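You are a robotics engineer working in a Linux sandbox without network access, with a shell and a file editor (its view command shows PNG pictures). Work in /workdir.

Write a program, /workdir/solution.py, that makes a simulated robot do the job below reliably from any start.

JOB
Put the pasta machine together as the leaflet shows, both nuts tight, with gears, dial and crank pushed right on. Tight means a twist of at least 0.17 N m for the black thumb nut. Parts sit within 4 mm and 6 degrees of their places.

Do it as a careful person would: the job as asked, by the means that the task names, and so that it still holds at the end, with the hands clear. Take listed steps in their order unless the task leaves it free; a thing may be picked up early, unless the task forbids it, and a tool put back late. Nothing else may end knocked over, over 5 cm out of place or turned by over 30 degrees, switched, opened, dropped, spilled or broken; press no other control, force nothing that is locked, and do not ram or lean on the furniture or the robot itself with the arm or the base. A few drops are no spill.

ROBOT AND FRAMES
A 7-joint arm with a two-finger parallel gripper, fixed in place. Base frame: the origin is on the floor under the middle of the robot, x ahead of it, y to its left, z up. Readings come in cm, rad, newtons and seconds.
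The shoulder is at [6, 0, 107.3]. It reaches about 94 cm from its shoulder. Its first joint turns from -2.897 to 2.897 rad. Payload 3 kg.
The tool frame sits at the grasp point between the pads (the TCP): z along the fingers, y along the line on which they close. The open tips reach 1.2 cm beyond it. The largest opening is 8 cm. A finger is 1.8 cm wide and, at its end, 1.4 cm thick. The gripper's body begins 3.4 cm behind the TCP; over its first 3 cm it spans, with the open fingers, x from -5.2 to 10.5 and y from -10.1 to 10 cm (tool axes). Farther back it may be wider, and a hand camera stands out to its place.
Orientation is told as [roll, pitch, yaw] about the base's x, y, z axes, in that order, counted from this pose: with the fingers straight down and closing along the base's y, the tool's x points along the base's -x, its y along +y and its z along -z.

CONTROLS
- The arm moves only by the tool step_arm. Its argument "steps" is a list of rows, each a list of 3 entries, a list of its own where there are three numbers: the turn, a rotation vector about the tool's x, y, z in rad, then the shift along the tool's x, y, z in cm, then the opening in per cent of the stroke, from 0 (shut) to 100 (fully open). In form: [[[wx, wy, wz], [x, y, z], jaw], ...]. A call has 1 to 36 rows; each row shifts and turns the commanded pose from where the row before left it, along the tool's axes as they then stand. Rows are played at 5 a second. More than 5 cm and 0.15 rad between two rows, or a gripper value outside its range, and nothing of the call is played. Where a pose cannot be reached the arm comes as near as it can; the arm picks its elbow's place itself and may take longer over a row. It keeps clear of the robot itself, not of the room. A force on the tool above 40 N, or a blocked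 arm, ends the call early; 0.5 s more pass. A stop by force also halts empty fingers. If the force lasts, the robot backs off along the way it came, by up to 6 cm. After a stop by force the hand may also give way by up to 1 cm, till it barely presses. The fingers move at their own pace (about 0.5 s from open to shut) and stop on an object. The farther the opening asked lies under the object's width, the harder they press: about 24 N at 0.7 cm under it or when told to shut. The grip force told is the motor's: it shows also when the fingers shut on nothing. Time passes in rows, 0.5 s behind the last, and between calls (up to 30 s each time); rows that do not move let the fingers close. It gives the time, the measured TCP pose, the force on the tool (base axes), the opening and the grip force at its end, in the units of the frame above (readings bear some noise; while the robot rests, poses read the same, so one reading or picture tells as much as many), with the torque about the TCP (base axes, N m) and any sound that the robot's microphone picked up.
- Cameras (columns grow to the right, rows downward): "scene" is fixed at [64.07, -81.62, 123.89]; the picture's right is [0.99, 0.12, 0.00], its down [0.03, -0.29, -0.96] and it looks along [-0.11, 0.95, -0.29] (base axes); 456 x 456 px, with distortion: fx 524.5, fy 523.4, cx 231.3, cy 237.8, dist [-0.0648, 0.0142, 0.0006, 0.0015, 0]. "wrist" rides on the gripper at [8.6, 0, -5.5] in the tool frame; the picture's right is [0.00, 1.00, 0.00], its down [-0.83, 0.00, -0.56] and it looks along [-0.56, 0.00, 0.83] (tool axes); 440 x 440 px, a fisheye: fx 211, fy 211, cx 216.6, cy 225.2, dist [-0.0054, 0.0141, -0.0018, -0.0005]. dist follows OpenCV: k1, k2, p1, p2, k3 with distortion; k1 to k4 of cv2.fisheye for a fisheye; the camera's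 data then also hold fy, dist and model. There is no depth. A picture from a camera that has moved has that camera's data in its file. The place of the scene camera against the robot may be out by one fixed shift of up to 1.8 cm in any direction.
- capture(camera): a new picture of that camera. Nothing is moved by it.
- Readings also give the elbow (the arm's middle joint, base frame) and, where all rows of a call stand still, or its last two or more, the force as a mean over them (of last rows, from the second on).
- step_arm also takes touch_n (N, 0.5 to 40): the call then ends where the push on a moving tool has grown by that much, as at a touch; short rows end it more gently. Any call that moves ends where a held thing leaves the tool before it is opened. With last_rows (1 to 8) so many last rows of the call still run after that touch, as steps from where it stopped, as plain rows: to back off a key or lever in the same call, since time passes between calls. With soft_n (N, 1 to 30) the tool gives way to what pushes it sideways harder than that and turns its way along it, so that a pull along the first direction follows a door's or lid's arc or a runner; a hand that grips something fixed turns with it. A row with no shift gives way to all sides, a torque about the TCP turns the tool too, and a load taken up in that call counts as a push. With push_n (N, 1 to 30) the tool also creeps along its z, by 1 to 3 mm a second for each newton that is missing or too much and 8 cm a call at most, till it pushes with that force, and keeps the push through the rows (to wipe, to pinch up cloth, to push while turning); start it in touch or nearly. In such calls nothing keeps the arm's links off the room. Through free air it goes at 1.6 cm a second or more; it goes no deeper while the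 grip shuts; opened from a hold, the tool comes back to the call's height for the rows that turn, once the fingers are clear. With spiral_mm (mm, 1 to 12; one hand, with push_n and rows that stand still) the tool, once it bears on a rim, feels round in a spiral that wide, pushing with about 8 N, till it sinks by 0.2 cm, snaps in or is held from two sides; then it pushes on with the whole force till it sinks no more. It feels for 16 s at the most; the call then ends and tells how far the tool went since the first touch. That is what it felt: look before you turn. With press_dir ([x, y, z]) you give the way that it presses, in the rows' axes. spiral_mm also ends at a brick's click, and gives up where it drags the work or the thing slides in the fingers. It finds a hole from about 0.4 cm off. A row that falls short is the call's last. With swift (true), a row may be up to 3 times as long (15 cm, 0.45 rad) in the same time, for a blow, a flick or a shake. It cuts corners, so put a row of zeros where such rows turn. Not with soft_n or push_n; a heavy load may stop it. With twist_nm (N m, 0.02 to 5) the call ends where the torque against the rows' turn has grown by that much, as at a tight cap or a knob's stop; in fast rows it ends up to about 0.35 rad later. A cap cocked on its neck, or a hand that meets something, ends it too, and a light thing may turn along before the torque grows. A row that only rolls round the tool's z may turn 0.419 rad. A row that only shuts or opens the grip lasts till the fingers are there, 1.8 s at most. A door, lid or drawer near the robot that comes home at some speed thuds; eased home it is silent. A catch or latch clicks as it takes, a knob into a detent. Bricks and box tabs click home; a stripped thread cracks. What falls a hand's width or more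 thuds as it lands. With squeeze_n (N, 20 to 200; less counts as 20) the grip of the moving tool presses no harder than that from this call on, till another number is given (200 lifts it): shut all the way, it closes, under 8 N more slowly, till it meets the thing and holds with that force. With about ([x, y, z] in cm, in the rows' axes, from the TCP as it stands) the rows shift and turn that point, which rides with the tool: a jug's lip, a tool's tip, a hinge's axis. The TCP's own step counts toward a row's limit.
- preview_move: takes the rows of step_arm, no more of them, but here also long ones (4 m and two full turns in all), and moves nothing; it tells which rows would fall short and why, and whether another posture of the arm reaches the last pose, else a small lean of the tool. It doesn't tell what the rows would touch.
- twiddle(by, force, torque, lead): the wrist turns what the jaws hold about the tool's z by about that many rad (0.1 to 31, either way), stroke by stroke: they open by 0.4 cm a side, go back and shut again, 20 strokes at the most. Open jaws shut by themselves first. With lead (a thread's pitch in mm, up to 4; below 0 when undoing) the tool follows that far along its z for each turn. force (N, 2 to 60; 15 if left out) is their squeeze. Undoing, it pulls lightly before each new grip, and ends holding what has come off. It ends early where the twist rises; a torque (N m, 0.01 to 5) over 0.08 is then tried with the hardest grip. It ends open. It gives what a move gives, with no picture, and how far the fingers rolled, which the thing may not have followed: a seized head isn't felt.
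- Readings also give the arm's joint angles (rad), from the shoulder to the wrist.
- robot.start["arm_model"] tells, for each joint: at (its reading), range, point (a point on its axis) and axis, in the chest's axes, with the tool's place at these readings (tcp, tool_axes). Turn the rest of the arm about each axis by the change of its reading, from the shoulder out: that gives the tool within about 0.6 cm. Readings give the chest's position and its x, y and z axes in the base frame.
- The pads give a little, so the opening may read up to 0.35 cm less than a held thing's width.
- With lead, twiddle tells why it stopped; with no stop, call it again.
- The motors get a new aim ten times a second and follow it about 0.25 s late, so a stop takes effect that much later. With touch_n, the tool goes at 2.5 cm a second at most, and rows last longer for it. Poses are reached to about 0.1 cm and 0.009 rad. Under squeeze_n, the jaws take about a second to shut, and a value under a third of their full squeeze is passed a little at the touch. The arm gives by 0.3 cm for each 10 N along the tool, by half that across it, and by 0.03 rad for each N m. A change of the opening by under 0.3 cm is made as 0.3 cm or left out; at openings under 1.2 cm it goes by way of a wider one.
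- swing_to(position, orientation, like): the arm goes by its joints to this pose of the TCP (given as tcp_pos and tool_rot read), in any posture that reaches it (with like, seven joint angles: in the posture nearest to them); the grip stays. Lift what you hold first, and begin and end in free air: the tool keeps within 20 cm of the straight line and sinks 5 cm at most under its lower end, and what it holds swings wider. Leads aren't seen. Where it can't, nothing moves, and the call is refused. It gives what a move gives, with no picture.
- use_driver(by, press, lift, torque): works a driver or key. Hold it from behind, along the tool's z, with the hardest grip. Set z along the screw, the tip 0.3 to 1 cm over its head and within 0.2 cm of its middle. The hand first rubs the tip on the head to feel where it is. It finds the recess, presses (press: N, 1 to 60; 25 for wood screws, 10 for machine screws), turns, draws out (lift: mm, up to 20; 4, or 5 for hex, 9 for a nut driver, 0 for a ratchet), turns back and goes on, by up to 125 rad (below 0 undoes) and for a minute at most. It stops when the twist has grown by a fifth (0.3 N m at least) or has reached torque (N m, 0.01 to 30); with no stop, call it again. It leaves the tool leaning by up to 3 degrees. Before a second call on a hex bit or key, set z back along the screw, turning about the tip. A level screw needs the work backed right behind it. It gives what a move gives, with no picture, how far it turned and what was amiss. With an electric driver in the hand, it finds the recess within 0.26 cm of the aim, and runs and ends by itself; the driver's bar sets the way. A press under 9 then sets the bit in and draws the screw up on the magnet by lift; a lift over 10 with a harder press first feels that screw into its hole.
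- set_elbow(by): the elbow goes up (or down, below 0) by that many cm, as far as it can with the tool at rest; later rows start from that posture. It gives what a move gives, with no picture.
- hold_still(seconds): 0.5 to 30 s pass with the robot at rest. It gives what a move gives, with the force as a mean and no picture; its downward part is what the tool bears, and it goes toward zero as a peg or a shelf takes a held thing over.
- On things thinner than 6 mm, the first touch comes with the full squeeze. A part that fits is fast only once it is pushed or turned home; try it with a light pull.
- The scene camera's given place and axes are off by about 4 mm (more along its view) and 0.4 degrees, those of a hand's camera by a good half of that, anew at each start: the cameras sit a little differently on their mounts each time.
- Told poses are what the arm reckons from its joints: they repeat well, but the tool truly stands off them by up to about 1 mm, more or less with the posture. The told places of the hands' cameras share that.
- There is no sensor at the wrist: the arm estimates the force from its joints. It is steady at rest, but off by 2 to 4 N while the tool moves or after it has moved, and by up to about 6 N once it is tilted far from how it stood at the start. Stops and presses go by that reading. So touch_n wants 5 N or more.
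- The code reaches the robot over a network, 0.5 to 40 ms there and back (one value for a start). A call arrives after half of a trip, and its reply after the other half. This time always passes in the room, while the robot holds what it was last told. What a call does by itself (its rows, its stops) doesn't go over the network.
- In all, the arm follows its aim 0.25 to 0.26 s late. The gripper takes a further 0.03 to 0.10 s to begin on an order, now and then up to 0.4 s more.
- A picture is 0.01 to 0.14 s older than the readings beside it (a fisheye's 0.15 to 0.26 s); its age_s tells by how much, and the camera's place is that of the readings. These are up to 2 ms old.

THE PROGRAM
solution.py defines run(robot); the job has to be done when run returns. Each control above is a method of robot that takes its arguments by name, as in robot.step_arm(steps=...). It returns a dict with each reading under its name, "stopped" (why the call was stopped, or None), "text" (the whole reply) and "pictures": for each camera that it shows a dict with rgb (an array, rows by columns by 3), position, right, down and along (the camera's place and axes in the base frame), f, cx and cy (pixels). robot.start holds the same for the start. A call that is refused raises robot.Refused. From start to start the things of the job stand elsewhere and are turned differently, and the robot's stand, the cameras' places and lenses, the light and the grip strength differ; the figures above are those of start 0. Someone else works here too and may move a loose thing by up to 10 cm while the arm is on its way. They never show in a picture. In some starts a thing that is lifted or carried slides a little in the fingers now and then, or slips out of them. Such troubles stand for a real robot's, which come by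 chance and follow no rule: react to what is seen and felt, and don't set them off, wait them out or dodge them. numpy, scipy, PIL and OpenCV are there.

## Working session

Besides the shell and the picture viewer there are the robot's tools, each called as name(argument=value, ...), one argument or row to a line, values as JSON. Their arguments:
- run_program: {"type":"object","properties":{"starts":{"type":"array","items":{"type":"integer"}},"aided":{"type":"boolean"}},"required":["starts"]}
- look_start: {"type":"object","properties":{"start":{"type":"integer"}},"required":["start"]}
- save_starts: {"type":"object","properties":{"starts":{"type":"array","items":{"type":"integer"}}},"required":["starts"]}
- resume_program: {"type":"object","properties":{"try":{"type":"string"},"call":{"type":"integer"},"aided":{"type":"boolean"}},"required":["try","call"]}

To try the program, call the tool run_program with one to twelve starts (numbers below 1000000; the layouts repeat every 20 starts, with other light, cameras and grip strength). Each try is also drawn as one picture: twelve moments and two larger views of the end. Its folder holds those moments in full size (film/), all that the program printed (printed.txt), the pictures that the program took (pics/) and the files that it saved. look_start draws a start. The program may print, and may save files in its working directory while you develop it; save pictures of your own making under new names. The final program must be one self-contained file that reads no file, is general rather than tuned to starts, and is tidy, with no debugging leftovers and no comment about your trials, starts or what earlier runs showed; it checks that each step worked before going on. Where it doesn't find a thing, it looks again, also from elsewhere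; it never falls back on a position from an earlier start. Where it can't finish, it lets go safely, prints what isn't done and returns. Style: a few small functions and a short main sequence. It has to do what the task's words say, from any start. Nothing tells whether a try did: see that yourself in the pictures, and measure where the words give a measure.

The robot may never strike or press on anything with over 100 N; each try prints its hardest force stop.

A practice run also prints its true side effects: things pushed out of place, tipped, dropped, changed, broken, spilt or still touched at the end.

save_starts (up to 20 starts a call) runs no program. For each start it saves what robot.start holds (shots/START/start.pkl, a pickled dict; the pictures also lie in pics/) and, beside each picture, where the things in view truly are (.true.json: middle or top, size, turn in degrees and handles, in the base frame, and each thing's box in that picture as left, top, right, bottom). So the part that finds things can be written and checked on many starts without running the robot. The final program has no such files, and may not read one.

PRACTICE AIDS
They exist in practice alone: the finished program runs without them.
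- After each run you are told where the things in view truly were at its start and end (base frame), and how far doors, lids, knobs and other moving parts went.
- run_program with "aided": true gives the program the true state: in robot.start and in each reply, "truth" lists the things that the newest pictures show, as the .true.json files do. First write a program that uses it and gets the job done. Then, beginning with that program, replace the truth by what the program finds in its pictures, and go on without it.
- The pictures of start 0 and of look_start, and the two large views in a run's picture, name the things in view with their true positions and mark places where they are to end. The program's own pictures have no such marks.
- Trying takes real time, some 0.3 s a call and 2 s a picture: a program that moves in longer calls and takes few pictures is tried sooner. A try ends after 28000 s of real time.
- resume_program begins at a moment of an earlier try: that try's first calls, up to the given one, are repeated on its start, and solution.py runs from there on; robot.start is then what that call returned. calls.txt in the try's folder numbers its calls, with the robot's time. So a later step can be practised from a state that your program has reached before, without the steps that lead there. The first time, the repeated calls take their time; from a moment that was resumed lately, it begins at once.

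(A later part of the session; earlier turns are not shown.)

```bash
cd /workdir; cat src/h_job.py; cat dev/hooks.py dev/x2.py dev/draw.py dev/build.sh dev/resume.sh dev/lib.py
```

```text
# ---------------------------------------------------------------- the work

def viewpoint(eye, heading, pitch=0):
    """The tool pose that puts the camera at the eye, as nearly as the arm's reach allows."""
    attitude = turn(Z * heading) @ turn(Y * pitch) @ DOWN
    values = polar(pose(eye - apply(attitude, MOUNT[:3, 3])) @ attitude)
    values[0], values[3] = np.clip(values[0], 32, 74), np.clip(values[3], -1.8, 3.4)
    return cartesian(values)


def bearing(place):
    return np.arctan2(*(place - SHOULDER)[1::-1])


class Bench:
    """What is known of the things on the table, and the work on them."""

    def __init__(self, robot):
        self.robot, self.arm = robot, Arm(robot)
        self.frame, self.mounted, self.loose, self.fixed = None, [], [], []
        self.hold = None    # the held part's pose in the tool frame

    def others(self, *parts):
        return [thing for thing in [self.frame, *self.mounted, *self.loose] if thing not in parts]

    def glance(self, eye, heading, pitch=0):
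        self.arm.opening = 8
        self.arm.travel(viewpoint(eye, heading, pitch))
        return self.arm.look()

    def frame_glance(self, eye, heading, pitch=0):
        return self.glance(apply(self.frame.pose, eye), rotvec(self.frame.pose)[2] + heading * DEGREE, pitch)

    def find_frame(self):
        """Finds the frame, and on it the camera's true mount."""
        views = [self.arm.look()]
        for heading in (0, 0.9, -0.9, 0.45, None):
            found = search(FRAME, Chart(views, SHOULDER + 30 * X, 65), [], 0 * X)
            if found:
                break
            if heading is None:
                raise Setback("the frame is not in sight")
            views.append(self.glance(apply(turn(Z * heading, SHOULDER), (32, 0, 5)), heading))
        place = found[0].place
        outward = unit((place - SHOULDER) * (1, 1, 0))
        views = [self.glance(place + 32 * Z - back * outward, bearing(place)) for back in (16, 4)]
        self.frame = (search(FRAME, Chart(views, place, 20), [], 0 * X) or found)[0]
        self.frame.pose = resting(FRAME, Z, rotvec(self.frame.pose)[2], np.r_[self.frame.place[:2], TABLE])
        if self.frame.pose[:3, 1] @ outward < 0:
            self.frame.pose = self.frame.pose @ turn(Z * np.pi)
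        views += [self.frame_glance((-3, -1, 25), 20, 0.35), self.frame_glance((0, -16, 21), 90, -0.45),
                  self.frame_glance((3, 0, 25), 180, 0.35)]
        self.arm.mount = calibrate(self.frame, views, self.arm.mount)
        self.level = self.frame.place[2]

    def survey(self):
        """Looks the table over and finds all parts that are not yet mounted."""
        spots = [(x, -20) for x in (0, -21, -42)] + [(x, 3) for x in (-42, -21, 0, 21, 42)] + [(42, -20), (21, -20)]
        chart = Chart([self.frame_glance((x, y, 28), 90) for x, y in spots], self.frame.place, 60)
        self.loose = []
        for kind, count in STOCK.items():
            wanted = count - sum(part.kind is kind for part in self.mounted)
            self.loose += search(kind, chart, self.others(), self.frame.pose[:3, 0], wanted)
            if kind is HOPPER and not self.fixed:
                self.fixed = find_leaflet(chart, self.frame, self.loose)
        self.chart = chart
        self.fixed += [Thing(Kind("stand", "", Solid(*part.kind.fixture)), part.pose)
                       for part in self.loose if part.kind.fixture]

    def locate(self, part):
        """Looks closely for a part where it was last seen. Returns the views."""
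        heading = bearing(part.place)
        views = [self.glance(apply(turn(Z * heading, part.place * (1, 1, 0)), (back, side, TABLE + 22.5)), heading)
                 for back, side in ((-13, -7), (-3, 7))]
        found = search(part.kind, Chart(views, part.place, 12 + part.shape.radius), self.others(part),
                       self.frame.pose[:3, 0], hints=[part.pose])
        if not found:
            raise Setback(f"the {part.kind.name} is not where it was")
        part.pose = found[0].pose
        return views

    def refit_frame(self, views, *hiding):
        before = self.frame.pose
        self.frame.pose = turn(Z * rotvec(before)[2], np.r_[before[:2, 3], self.level])
        refit(self.frame, views, self.mounted + list(hiding), [0.1, 0.1, 0.01, 1e-4, 1e-4, 0.01], [0.4, 0.4, 0, 0, 0, 0.04])
        for part in self.mounted:
            part.pose = self.frame.pose @ inv(before) @ part.pose

    def plan_seat(self, part, step):
        spins = spun(X) if part.kind is CRANK else part.kind.twins
        ends = [self.frame.pose @ pose(step.seat + drop) @ spin for drop in step.drops for spin in spins]
        fees = np.repeat(norm(step.drops, axis=1), len(spins)) * 0.5
        steepest = 0.01 if part.kind is NUT else 1.0
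        return plan(part, ends, self.frame.pose[:3, :3] @ step.way, self.others(part) + self.fixed, steepest, fees)

    def take(self, part, plan, views):
        """Grips a part as planned and lifts it."""
        arm, grip = self.arm, plan.grip
        arm.opening = min(8, grip.width + 0.6 + min(1.4, 2 * max(0, plan.room - 0.3)))
        arm.travel(plan.start @ grip.tool @ pose(-4 * Z))
        view = arm.look()
        part.pose, _ = fit(part.shape, plan.start, [*views, view], self.others(part), [0.15] * 3 + [0.02] * 3, 0.3)
        arm.reach(part.pose @ grip.tool @ pose(-0.8 * Z))
        arm.reach(part.pose @ grip.tool)
        arm.jaws(0)
        if not -0.45 < arm.width - grip.width < 0.25:
            raise Setback(f"the {part.kind.name} is not in the fingers")
        miss = inv(arm.tool) @ part.pose @ grip.tool
        self.hold = turn(rotvec(miss) * Y, miss[:3, 3] * (X + Z)) @ inv(grip.tool)
        arm.shift(3 * Z)

    def track(self, part, views):
        """Takes one more picture, and measures the held part and the frame."""
        views.append(self.arm.look())
        part.pose = self.arm.tool @ self.hold
        refit(part, views[-1:], self.others(part), [0.05, 0.02, 0.05, 0.003, 0.002, 0.003], [0.3, 0, 0.3, 0, 0.07, 0],
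              self.arm.tool)
        self.hold = inv(self.arm.tool) @ part.pose
        self.refit_frame(views[-2:], part)

    def holding_at(self, spot):
        """The tool pose that brings the held part to a pose in the frame."""
        return self.frame.pose @ spot @ inv(self.hold)

    def insert(self, part, plan, step):
        """Carries the held part to the frame and slides it in."""
        arm, out, views = self.arm, unit(step.way), []
        end = inv(self.frame.pose) @ plan.end
        short = (end[:3, 3] - step.seat) @ out
        entry = pose(step.way - short * out) @ end
        if step.kind is LOWER:
            end = pose(0.07 * np.sign(step.seat[0]) * X) @ end
        goal = pose((0 if short else -0.4) * out) @ end
        arm.travel(self.holding_at(pose(2.3 * out) @ entry), apply(self.hold, part.shape.corners))
        for attempt in range(3):
            self.track(part, views)
            arm.reach(self.holding_at(entry))
            self.track(part, views)
            arm.reach(self.holding_at(entry))
            arm.feel(self.holding_at(goal), TOUCH, 0.3)
            if self.lacking(end, out) > 0.3:
                arm.grope(self.frame.pose[:3, :3] @ -out)
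            if self.lacking(end, out) < 0.3 or step.shove or step.kind is NUT:
                return
            arm.shift(self.frame.pose[:3, :3] @ out * (norm(step.way) + 1 - self.lacking(end, out)))
            views = []
        raise Setback(f"the {part.kind.name} does not go in")

    def lacking(self, end, out):
        return ((inv(self.frame.pose) @ self.arm.tool @ self.hold)[:3, 3] - end[:3, 3]) @ out

    def let_go(self, part, width):
        part.pose, self.hold = self.arm.tool @ self.hold, None
        self.arm.jaws(min(8, width + 0.7))
        self.arm.feel(self.arm.aim @ pose(-4 * Z))

    def inspect(self, part, step):
        """Looks at a part on the frame. Returns how far it is from its seat."""
        views = [self.frame_glance((step.seat[0] + side, -11, 22.5), 90) for side in (-6, 6)]
        before = self.frame.pose
        self.refit_frame(views, part)
        part.pose = self.frame.pose @ inv(before) @ part.pose
        refit(part, views, self.others(part), [0.1] * 3 + [0.01] * 3, [0.4] * 3 + [0.5 / part.shape.radius] * 3,
              pose(part.place, self.frame.pose[:3, :3]))
        return apply(inv(self.frame.pose), part.place) - step.seat

    def push(self, part, step):
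        """Pushes a part home with the finger tips."""
        arm, gap = self.arm, 1.0 if step.force > TOUCH else 0.0
        point, direction = apply(self.frame.pose, np.add(step.seat, step.shove[0])), self.frame.pose[:3, :3] @ step.shove[1]
        tool = pusher(point, direction, gap, self.others(part) + self.fixed)
        if tool is None:
            raise Setback(f"there is no room to push the {part.kind.name}")
        travel = (apply(self.frame.pose, step.seat) - part.place) @ direction
        start = pose(-(travel + 1.2) * direction) @ tool
        arm.opening = gap
        arm.travel(start @ pose(-3 * Z))
        arm.reach(start)
        arm.feel(pose((0.6 if gap else 0) * direction) @ tool, step.force, 0.3)
        part.pose = pose(direction * min(travel, travel + (arm.tool - tool)[:3, 3] @ direction)) @ part.pose
        arm.shift(-1.5 * direction)

    def tighten(self):
        for _ in range(6):
            reply = self.robot.twiddle(by=31, torque=0.3, lead=1.0)
            self.arm.read(reply)
            if reply["stopped"]:
                break

    def install(self, step):
        part = next(part for part in self.loose if part.kind is step.kind)
        views = self.locate(part)
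        plan = self.plan_seat(part, step)
        self.take(part, plan, views)
        self.insert(part, plan, step)
        if step.kind is NUT:
            self.tighten()
            self.hold = inv(self.arm.tool) @ self.frame.pose @ pose(step.seat)
        self.let_go(part, plan.grip.width)
        self.inspect(part, step)
        if step.shove:
            self.push(part, step)
            self.inspect(part, step)
        self.loose.remove(part)
        self.mounted.append(part)
import pickle,time,traceback
np.set_printoptions(suppress=True,precision=2,linewidth=200)
LOG=open('log.txt','w'); NCALL=[0]; VIEWS=[]; PICS=[]
def log(*a): print(*a,file=LOG,flush=True)
class Spy:
    def __init__(s,r): s.r=r; s.start=r.start; s.Refused=r.Refused; s.truth=r.start.get('truth')
    def __getattr__(s,n):
        def call(**k):
            d=getattr(s.r,n)(**k); NCALL[0]+=1
            if d.get('truth'): s.truth=d['truth']
            if n=='capture': VIEWS.append((NCALL[0],{a:b for a,b in d['pictures']['wrist'].items()},s.width,d.get('truth')))
            elif n=='step_arm':
                s.width=d['width']; snd=[x for x in d['text'].split('\n') if 'sound' in x.lower() or 'heard' in x.lower()]
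                log('   %d t%.0f'%(NCALL[0],d['clock']),len(k['steps']),k.get('touch_n','spiral' if 'spiral_mm' in k else ''),np.array(d['tcp_pos']),'F',np.array(d['contact_force']),'w',d['width'],d['grasp_force'],(d['stopped'] or '')[:70],*snd)
            elif n=='hold_still': s.width=d['width']
            else: s.width=d.get('width',s.width); log('   %d'%NCALL[0],n,k,[l for l in d['text'].split('\n') if not l.startswith(('chest','joint','elbow','truth'))])
            return d
        return call
    width=8
def wrap(cls,name,after):
    f=getattr(cls,name)
    def g(self,*a,**k):
        r=f(self,*a,**k); after(self,r,*a,**k); return r
    setattr(cls,name,g)
def ang(M): return np.degrees(rotvec(M)).round(1)
def snap(view,P,half,items,others,text): PICS.append(picture(view,P,half,items,others,320,'%d %s'%(NCALL[0],text)))
LAST=[None]
wrap(Arm,'look',lambda s,r:LAST.__setitem__(0,r))
def _track(s,r,part,views):
    L=inv(s.frame.pose)@part.pose
    log(' track',part.kind.name,L[:3,3],tilt(part,L),'hold',s.hold[:3,3],'frame',s.frame.place,'sc %.2f %.2f'%(part.score,s.frame.score))
    snap(LAST[0],part.place,part.shape.radius*.8+2.5,[(part.shape,part.pose),(FRAME.shape,s.frame.pose)],s.mounted,'track')
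wrap(Bench,'track',_track)
def _loc(s,r,part):
    log(' locate',part.kind.name,part.place,'tilt',np.degrees(np.arccos(part.pose[2,2].clip(-1,1))).round())
    snap(r[-1],part.place,part.shape.radius+1.5,[(part.shape,part.pose)],[],'locate')
wrap(Bench,'locate',_loc)
def _plan(s,r,part,step):
    if r is None: return log(' plan NONE',part.kind.name)
    a,L=r.start@r.grip.tool,inv(s.frame.pose)@r.end@r.grip.tool
    log(' plan',part.kind.name,'w',r.grip.width,'tcp in part',r.grip.tool[:3,3],'picktilt %.0f room %.2f'%(np.degrees(np.arccos(min(1,-a[2,2]))),r.room),'lean',np.degrees(np.arcsin(-L[:2,2])).round(),'cam',L[:2,0].round(),'end',(inv(s.frame.pose)@r.end)[:3,3])
wrap(Bench,'plan_seat',_plan)
wrap(Bench,'survey',lambda s,r:log(' survey',[(t.kind.name[:5],round(float(t.score),2)) for t in s.loose],[t.kind.name for t in s.fixed][:1]))
wrap(Bench,'find_frame',lambda s,r:log(' frame',s.frame.place,ang(s.frame.pose),'D',(inv(MOUNT)@s.arm.mount)[:3,3]))
def dump(bench):
    for i in range(0,len(PICS),20):
        ims=PICS[i:i+20]; ims+=[ims[0]*0]*(-len(ims)%5)
        cv2.imwrite('sheet%d.jpg'%(i//20),np.vstack([np.hstack(ims[j:j+5]) for j in range(0,len(ims),5)])[...,::-1])
    pickle.dump(dict(views=VIEWS,mount=bench.arm.mount,frame=bench.frame and bench.frame.pose),open('views.pkl','wb'))
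ALLK={k.name:k for k in [FRAME,*STOCK]}
def checkpoint(b,tag):
    b.arm.read(b.robot.hold_still(seconds=0.5))
    enc=lambda t:(t.kind.name,t.pose,None if t.kind.name in ALLK else t.shape.pieces)
    STATES[tag]=dict(call=NCALL[0],frame=b.frame.pose,mounted=[enc(t) for t in b.mounted],loose=[enc(t) for t in b.loose],fixed=[enc(t) for t in b.fixed],mount=b.arm.mount,bias=b.arm.bias,opening=b.arm.opening,level=b.level)
    pickle.dump(STATES,open('states.pkl','wb')); log('CHECKPOINT',tag,NCALL[0])
STATES={}
def restore(b,S):
    dec=lambda e:Thing(ALLK[e[0]] if e[2] is None else Kind(e[0],'',Solid(*e[2],spacing=.5)),e[1])
    b.frame=Thing(FRAME,S['frame']); b.mounted,b.loose,b.fixed=([dec(e) for e in S[k]] for k in ('mounted','loose','fixed'))
    b.arm.mount,b.arm.bias,b.arm.opening=S['mount'],S['bias'],S['opening']; b.arm.read(b.robot.start); NCALL[0]=S['call']; b.level=S.get('level',74.5)
def truth(b,name):
    T=b.robot.truth or []; f=[t for t in T if t['name']=='pasta machine frame']
    if not f: return ''
    F=turn(Z*f[0]['yaw']*DEGREE,f[0]['centre'])@pose((0,0,-6.1))
    if F[:3,0]@b.frame.pose[:3,0]<0: F=F@turn(Z*np.pi)
    return 'TRUE frame %s %s | '%(f[0]['centre'][:2],f[0]['yaw'])+'; '.join('%s y%.0f t%s'%(apply(inv(F),t['centre']).round(2),t['yaw']-f[0]['yaw'],t['tilt']) for t in T if name.split()[-1] in t['name'] and norm(apply(inv(F),t['centre']))<19)

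def tilt(part,L): return min((ang(L@t) for t in part.kind.twins),key=norm)
def _insp(s,r,part,step):
    log(' INSPECT',part.kind.name,'off',r,tilt(part,inv(s.frame.pose)@part.pose),'sc %.2f %.2f'%(part.score,s.frame.score),s.frame.place,truth(s,part.kind.name))
    snap(LAST[0],part.place,part.shape.radius*.8+2.5,[(part.shape,part.pose)],s.others(part),'inspect')
wrap(Bench,'inspect',_insp)
wrap(Bench,'lacking',lambda s,r,*a:log(' lacking %.2f'%r))
MISS=[]
def _read(s,r,reply,aim=None):
    if aim is not None and not r: MISS.append(np.r_[s.tool[:3,3]-aim[:3,3],ang(s.tool@inv(aim))])
wrap(Arm,'read',_read)
def run(robot):
    b=Bench(Spy(robot)); first=0
    try:
        if 'RESUME' in globals(): first=RESUME[0]; restore(b,RESUME[1])
        else: b.find_frame(); b.survey()
        for i,step in list(enumerate(STEPS))[first:]:
            checkpoint(b,i); log('STEP',step.kind.name)
            b.install(step)
    except Exception: log(traceback.format_exc()[-600:]); print(traceback.format_exc()[-100:])
    log('MISS',np.mean(MISS,0),np.std(MISS,0),np.percentile(np.abs(MISS),[50,90],axis=0))
    dump(b)
def picture(view,P,half,items=(),others=(),n=400,text=''):
    "upright pinhole view at P with outlines of items [(shape,pose)]"
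    P=np.asarray(P,float); d=P-view.eye; L=norm(d); d=d/L
    r=-view.camera[:3,0]; r=unit(r-d*(r@d)); dn=np.cross(d,r)
    a=(np.arange(n)-(n-1)/2)*2*half/n
    im=np.ascontiguousarray(np.clip(view.sample(view.project(P+a[None,:,None]*r+a[:,None,None]*dn)),0,255).astype(np.uint8))
    for k,(shape,T) in enumerate(items):
        q=apply(T,view.outline(shape,T,others if k==0 else list(others)+[Thing(Kind('','',items[0][0]),items[0][1])])[0])-view.eye
        for u,v in np.stack([q@r,q@dn],-1)*(L/(q@d))[:,None]*n/(2*half)+(n-1)/2:
            if 0<=u<n and 0<=v<n: cv2.circle(im,(int(u*16),int(v*16)),12,[(0,255,0),(0,255,255),(255,0,255)][k%3],-1,cv2.LINE_AA,4)
    cv2.putText(im,text,(4,15),0,.5,(0,0,0),3); cv2.putText(im,text,(4,15),0,.5,(255,255,255),1)
    return im
#!/bin/bash
# usage: build.sh [extra files...]
cd /workdir; cat src/[a-y]_*.py "$@" > solution.py; python3 -m py_compile solution.py
#!/bin/bash
# usage: resume.sh rundir tag extra... : builds with a restored state
cd /workdir; python3 - "$1" "$2" <<'P' > dev/_state.py
import pickle,sys,base64
S=pickle.load(open(sys.argv[1]+'/states.pkl','rb'))[int(sys.argv[2])]
print("import base64\nRESUME=(%s,pickle.loads(base64.b64decode(%r)))"%(sys.argv[2],base64.b64encode(pickle.dumps(S))))
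print('call',S['call'],file=sys.stderr)
P
shift 2; dev/build.sh dev/draw.py dev/hooks.py dev/_state.py "$@"
import glob,pickle,time,sys
for _f in sorted(glob.glob('/workdir/src/[a-y]_*.py')): exec(compile(open(_f).read(),_f,'exec'))
np.set_printoptions(suppress=True,precision=3,linewidth=170)
def sheet(ims,cols,out='/workdir/v/a.png'):
    ims=list(ims)
    while len(ims)%cols: ims.append(ims[0]*0)
    cv2.imwrite(out,np.vstack([np.hstack(ims[j:j+cols]) for j in range(0,len(ims),cols)])[...,::-1])
exec(open('/workdir/dev/draw.py').read())
KINDS={'pasta machine frame':FRAME,'flour catcher':CATCHER,'roller wiper':WIPER,'pasta roller':ROLLER,'roller cover':COVER,'feed hopper':HOPPER,'brass gear':GEAR,'thickness dial':DIAL,'pasta crank':CRANK,'lower bearing':LOWER,'upper bearing':UPPER}
def truth_things(T):
    out=[]
    for t in T:
        k=KINDS.get(t['name'])
        if k is None: continue
        yaw=t['yaw']+{ROLLER:90,GEAR:180,DIAL:180,CRANK:90}.get(k,0)
        P=turn(Z*yaw*DEGREE,t['centre'])@pose({FRAME:(0,0,-6.1),CATCHER:(0,.3,-1.3),CRANK:(0,-2.4,0)}.get(k,(0,0,0)))
        th=Thing(k,P); th.tilt=t['tilt']; out.append(th)
    return out
def why(p,ends,way,obs,F,steepest=1.15):
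    import collections
    floor=min(BOARD,apply(p.pose,p.shape.corners)[:,2].min())
    for label,places,w,fl in (('take',p.pose@np.array(p.kind.twins),3*Z,floor),('leave',np.array(ends),way,TABLE)):
        rows=[]
        for gi,g in enumerate(grips(p.kind)):
            for P in places:
                T=P@g.tool; lean=np.degrees(np.arccos(np.clip(-T[2,2],-1,1)))
                if lean<62: rows.append((lean+g.cost*30,gi,T,g))
        rows.sort(key=lambda r:r[0]); out=[]
        for c,gi,T,g in rows[:why.n]:
            e=effort(T); L=inv(F)@T; worst=min([(room(T,g.width,w,[o],fl-9),o.kind.name[:5]) for o in obs]+[(room(T,g.width,w,[],fl),'floor')])
            out.append('g%d l%s c%s e%.1f %.2f %s'%(gi,np.degrees(np.arcsin(-L[:2,2])).round().astype(int),L[:2,0].round().astype(int),e,*worst))
        print('   ',label,'; '.join(out))
why.n=8
def load_views(run):
    D=pickle.load(open(run+'/views.pkl','rb'))
    return {n:View(p,w,D['mount']) for n,p,w,t in D['views']},{n:t for n,p,w,t in D['views']},D
ALLK={k.name:k for k in [FRAME,*STOCK]}
def load_state(run,tag):
    S=pickle.load(open(run+'/states.pkl','rb'))[tag]
    dec=lambda e:Thing(ALLK[e[0]] if e[2] is None else Kind(e[0],'',Solid(*e[2],spacing=.5)),e[1])
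    b=Bench.__new__(Bench); b.frame=Thing(FRAME,S['frame']); b.mounted,b.loose,b.fixed=([dec(e) for e in S[k]] for k in ('mounted','loose','fixed'))
    return b
from scipy.spatial import cKDTree
def dimfit(build,params,groups,free=None,iters=8,spread=(.3,.3,.3,.01,.01,.03),prior=.15,reach0=3):
    "groups: [views,pose,others]; refines params (dict) and poses"
    names=list(free or params); P=dict(params); spread=np.array(spread)
    starts=[g[1].copy() for g in groups]
    for it in range(iters):
        S=build(**P); tree=cKDTree(np.hstack([S.edges[0],abs(S.edges[1])*3,(S.edges[2]+S.edges[3])*.3])); D=[]
        for n in names:
            S2=build(**{**P,n:P[n]+.004}); t2=cKDTree(np.hstack([S2.edges[0],abs(S2.edges[1])*3,(S2.edges[2]+S2.edges[3])*.3]))
            d=S2.edges[0][t2.query(tree.data)[1]]-S.edges[0]; d-=S.edges[1]*dot(d,S.edges[1])[:,None]; d[norm(d,axis=1)>.012]=0; D.append(d/.004)
        D=np.array(D); pt=cKDTree(S.edges[0]); N=len(names)+6*len(groups); H=np.zeros((N,N)); g=np.zeros(N); k=len(names); W=[]
        for gi,(views,T,others) in enumerate(groups):
            idx=np.r_[0:k,k+6*gi:k+6*gi+6]
            for v,o in outlines(views,S,T,others):
                pts=apply(T,o[0]); off,sl,w=v.edges(pts,o[1]@T[:3,:3].T,max(1.5,reach0*(1-it/(iters-2)))); sl_l=sl@T[:3,:3]
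                J=np.hstack([(D[:,pt.query(o[0])[1]]*sl_l).sum(-1).T,sl_l,np.cross(o[0],sl_l)])
                H[np.ix_(idx,idx)]+=J.T*w@J/3; g[idx]+=J.T*w@off/3; W.append(w.mean())
            M=inv(starts[gi])@T; H[idx[k:],idx[k:]]+=spread**-2; g[idx[k:]]-=np.r_[M[:3,3],rotvec(M)]/spread**2
        H[range(k),range(k)]+=prior**-2; g[:k]-=np.array([P[n]-params[n] for n in names])/prior**2
        x=np.linalg.solve(H,g)
        for n,d in zip(names,x): P[n]+=d
        for gi,G in enumerate(groups): s=x[k+6*gi:k+6*gi+6]; G[1]=G[1]@turn(s[3:],s[:3])
    sd=np.sqrt(np.diag(inv(H)))
    print(' '.join('%s=%.3f(%.3f)'%(n,P[n],s) for n,s in zip(names,sd)),'w %.3f'%np.mean(W)); return P
def allstates(run): return pickle.load(open(run+'/states.pkl','rb'))
```

View /workdir/start0/pics/000_scene.png

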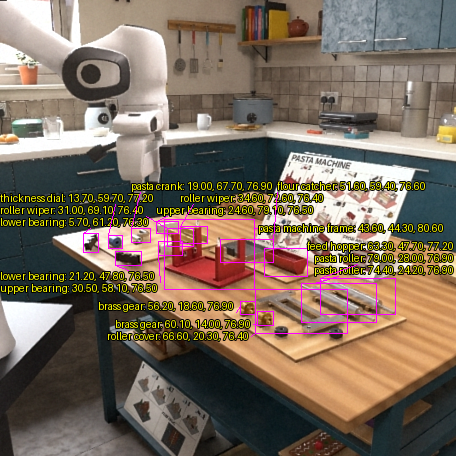

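```bash
cd /workdir; grep -E "INSPECT|track|plan|locate" runs/018_start22/log.txt | cut -c1-170 | head -50; tail -12 runs/018_start22/log.txt | cut -c1-170
```

```text
 locate flour catcher [44.83 52.44 75.15] tilt 1.0
 plan flour catcher w 0.75 tcp in part [-0.   -5.22  1.8 ] picktilt 1 room 0.86 lean [-0. -0.] cam [1. 0.] end [-0.   -3.55  1.2 ]
 track flour catcher [-0.14 -3.55  7.5 ] [0.  0.3 0.2] hold [-0.05 -5.24  2.  ] frame [36.98 32.41 74.43] sc 0.69 0.68
 track flour catcher [-0.03 -3.53  5.35] [0.2 0.3 0.1] hold [-0.08 -5.26  2.05] frame [36.99 32.43 74.43] sc 0.65 0.69
 INSPECT flour catcher off [ 0.09 -3.61  0.25] [ 0.7 -0.5  0.3] sc 0.74 0.84 [36.99 32.38 74.43] TRUE frame [37.0, 32.5] -21.0 | [ 0.11 -3.92  2.8 ] y0 t3
 INSPECT flour catcher off [ 0.08 -0.01 -0.38] [0.5 0.1 0. ] sc 0.91 0.63 [37.17 32.88 74.43] TRUE frame [37.2, 33.0] -21.0 | [ 0.05 -0.41  2.5 ] y0 t0
 locate wiper [22.61 61.47 76.46] tilt 1.0
 plan wiper w 0.4 tcp in part [-0.   0.   1.3] picktilt 1 room 0.50 lean [-0. -0.] cam [1. 0.] end [0.   1.8  4.95]
 track wiper [-0.07  1.77  9.15] [ 0.2 -0.1 -0.2] hold [ 0.04 -0.01  1.08] frame [37.2  32.94 74.44] sc 0.75 0.91
 track wiper [-0.03  1.76  6.52] [ 0.1 -0.   0.2] hold [ 0.04 -0.01  1.08] frame [37.2  32.94 74.44] sc 0.75 0.89
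 INSPECT wiper off [-0.04 -0.04  0.12] [ 0.5 -0.1  0.2] sc 0.77 0.81 [37.21 32.95 74.43] TRUE frame [37.2, 33.0] -21.0 | [-0.05  1.8   4.9 ] y0 t0
 locate wiper [26.19 65.02 76.45] tilt 2.0
 plan wiper w 0.4 tcp in part [-0.   0.   1.3] picktilt 2 room 0.45 lean [-0. -0.] cam [1. 0.] end [ 0.   -1.8   4.95]
 track wiper [ 0.06 -1.71  9.08] [0.2 0.  0.1] hold [-0.01 -0.01  1.04] frame [37.21 32.97 74.44] sc 0.68 0.84
 track wiper [ 0.08 -1.76  6.49] [ 0.2  0.  -0. ] hold [-0.01 -0.02  1.05] frame [37.21 32.97 74.44] sc 0.62 0.83
 INSPECT wiper off [-0.01 -0.14  0.41] [ 0.9  0.2 -0.1] sc 0.86 0.82 [37.23 32.96 74.44] TRUE frame [37.2, 33.0] -21.0 | [-0.05  1.8   4.9 ] y0 t0; [ 0.05 -1.8   4.9 ] y0
 locate lower bearing [10.57 44.45 76.62] tilt 1.0
 plan lower bearing w 1.1 tcp in part [ 0.   -0.08  0.89] picktilt 15 room 0.88 lean [  0. -15.] cam [ 0. -1.] end [-7.8   0.    6.33]
 track lower bearing [-7.86  0.   13.96] [-0.1 -0.   0.2] hold [0.09 0.01 0.85] frame [37.23 32.98 74.43] sc 0.75 0.75
 track lower bearing [-7.82  0.03 11.69] [-0.1 -0.   0.2] hold [0.07 0.01 0.86] frame [37.23 32.98 74.43] sc 0.84 0.76
 INSPECT lower bearing off [-0.04  0.02  0.06] [-0.5  0.5  0.2] sc 0.65 0.90 [37.25 32.9  74.43] TRUE frame [37.2, 32.9] -21.0 | [-7.82 -0.    6.2 ] y180 t0
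 locate lower bearing [18.35 54.2  76.58] tilt 0.0
 plan lower bearing w 1.1 tcp in part [-0.   0.   0.9] picktilt 0 room 1.00 lean [-0.  0.] cam [ 0. -1.] end [ 7.8  -0.    6.33]
 track lower bearing [ 7.93  0.03 13.9 ] [0. 0. 0.] hold [-0.07 -0.    0.89] frame [37.2  32.9  74.44] sc 0.76 0.80
 track lower bearing [ 7.83 -0.   11.55] [0. 0. 0.] hold [-0.07 -0.    0.9 ] frame [37.19 32.9  74.44] sc 0.79 0.77
 INSPECT lower bearing off [ 0.03  0.05 -0.01] [0.1 0.  0.3] sc 0.69 0.80 [37.19 32.88 74.44] TRUE frame [37.2, 32.9] -21.0 | [7.78 0.1  6.2 ] y180 t0; [-7.82 -0.    6.2 
 locate roller [74.83 16.54 77.06] tilt 1.0
 plan roller w 2.5 tcp in part [-0.   0.   0.6] picktilt 1 room 0.44 lean [-0. -0.] cam [-1.  0.] end [-0.   -1.35  7.6 ]
 track roller [-0.01 -1.47 11.35] [0.  0.  0.3] hold [-0.   -0.01  0.53] frame [37.19 32.9  74.44] sc 0.53 0.90
 track roller [-0.07 -1.45  9.08] [ 0.   0.  -0.2] hold [-0.   -0.01  0.53] frame [37.19 32.89 74.44] sc 0.60 0.88
 INSPECT roller off [-0.01 -0.02 -0.01] [ 0.1  0.1 -0.1] sc 0.65 0.85 [37.19 32.87 74.43] TRUE frame [37.2, 32.9] -21.0 | [-0.05  1.8   4.9 ] y0 t0; [-0.08 -1.74  4.9 ] y
 locate roller [69.78 13.39 76.96] tilt 0.0
 plan roller w 2.5 tcp in part [-0.   0.   0.8] picktilt 0 room 0.52 lean [-0. 30.] cam [1. 0.] end [0.   1.35 8.15]
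 track roller [-0.03  1.19 10.99] [-0.1 -0.1 -0. ] hold [-0.03 -0.02  1.03] frame [37.2  32.88 74.43] sc 0.66 0.87
 track roller [0.01 1.36 8.92] [-0.1 -0.1 -0.1] hold [-0.03 -0.02  1.  ] frame [37.21 32.89 74.43] sc 0.67 0.85
 INSPECT roller off [ 0.08 -0.04  0.05] [-0.  -0.3 -0. ] sc 0.70 0.83 [37.21 32.89 74.43] TRUE frame [37.2, 32.9] -21.0 | [-0.05  1.8   4.9 ] y0 t0; [-0.03  1.49  7.4 ] y
 locate upper bearing [22.29 50.5  76.62] tilt 0.0
 plan upper bearing w 1.1 tcp in part [-0.    0.    1.45] picktilt 0 room 1.00 lean [0. 0.] cam [ 0. -1.] end [-7.8   0.    8.84]
 track upper bearing [-7.89 -0.03 14.  ] [-0.1 -0.1  0. ] hold [-0.03 -0.    1.45] frame [37.23 32.9  74.43] sc 0.73 0.83
 track upper bearing [-7.78  0.06 11.67] [-0.1 -0.1  0. ] hold [-0.04 -0.    1.45] frame [37.23 32.9  74.43] sc 0.81 0.80
 INSPECT upper bearing off [-0.01 -0.05  0.03] [-0.1 -0.1 -0.1] sc 0.81 0.86 [37.27 32.92 74.43] TRUE frame [37.2, 32.9] -21.0 | [7.78 0.1  6.2 ] y180 t0; [-7.82 -0.    6
 locate upper bearing [13.13 71.14 76.59] tilt 1.0
 plan upper bearing w 1.1 tcp in part [-0.    0.    1.45] picktilt 1 room 1.00 lean [ 0. -0.] cam [ 0. -1.] end [7.8  0.   8.84]
    self.insert(part, plan, step)
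  File "solution.py", line 984, in install
    self.insert(part, plan, step)
    ~~~~~~~~~~~^^^^^^^^^^^^^^^^^^
  File "solution.py", line 923, in insert
    arm.travel(self.holding_at(pose(2.3 * out) @ entry), apply(self.hold, part.shape.corners))
    ~~~~~~~~~~^^^^^^^^^^^^^^^^^^^^^^^^^^^^^^^^^^^^^^^^^^^^^^^^^^^^^^^^^^^^^^^^^^^^^^^^^^^^^^^^
  File "solution.py", line 637, in travel
    raise Setback(stopped or "the arm can't get there")
<run_path>.Setback: stopped in row 12: the held thing left the tool; the commanded pose is now the measured one

MISS [ 0.   -0.   -0.01 -0.01 -0.01 -0.01] [0.04 0.04 0.06 0.17 0.17 0.14] [[0.02 0.03 0.03 0.1  0.1  0.1 ]
 [0.06 0.06 0.09 0.3  0.2  0.2 ]]
```

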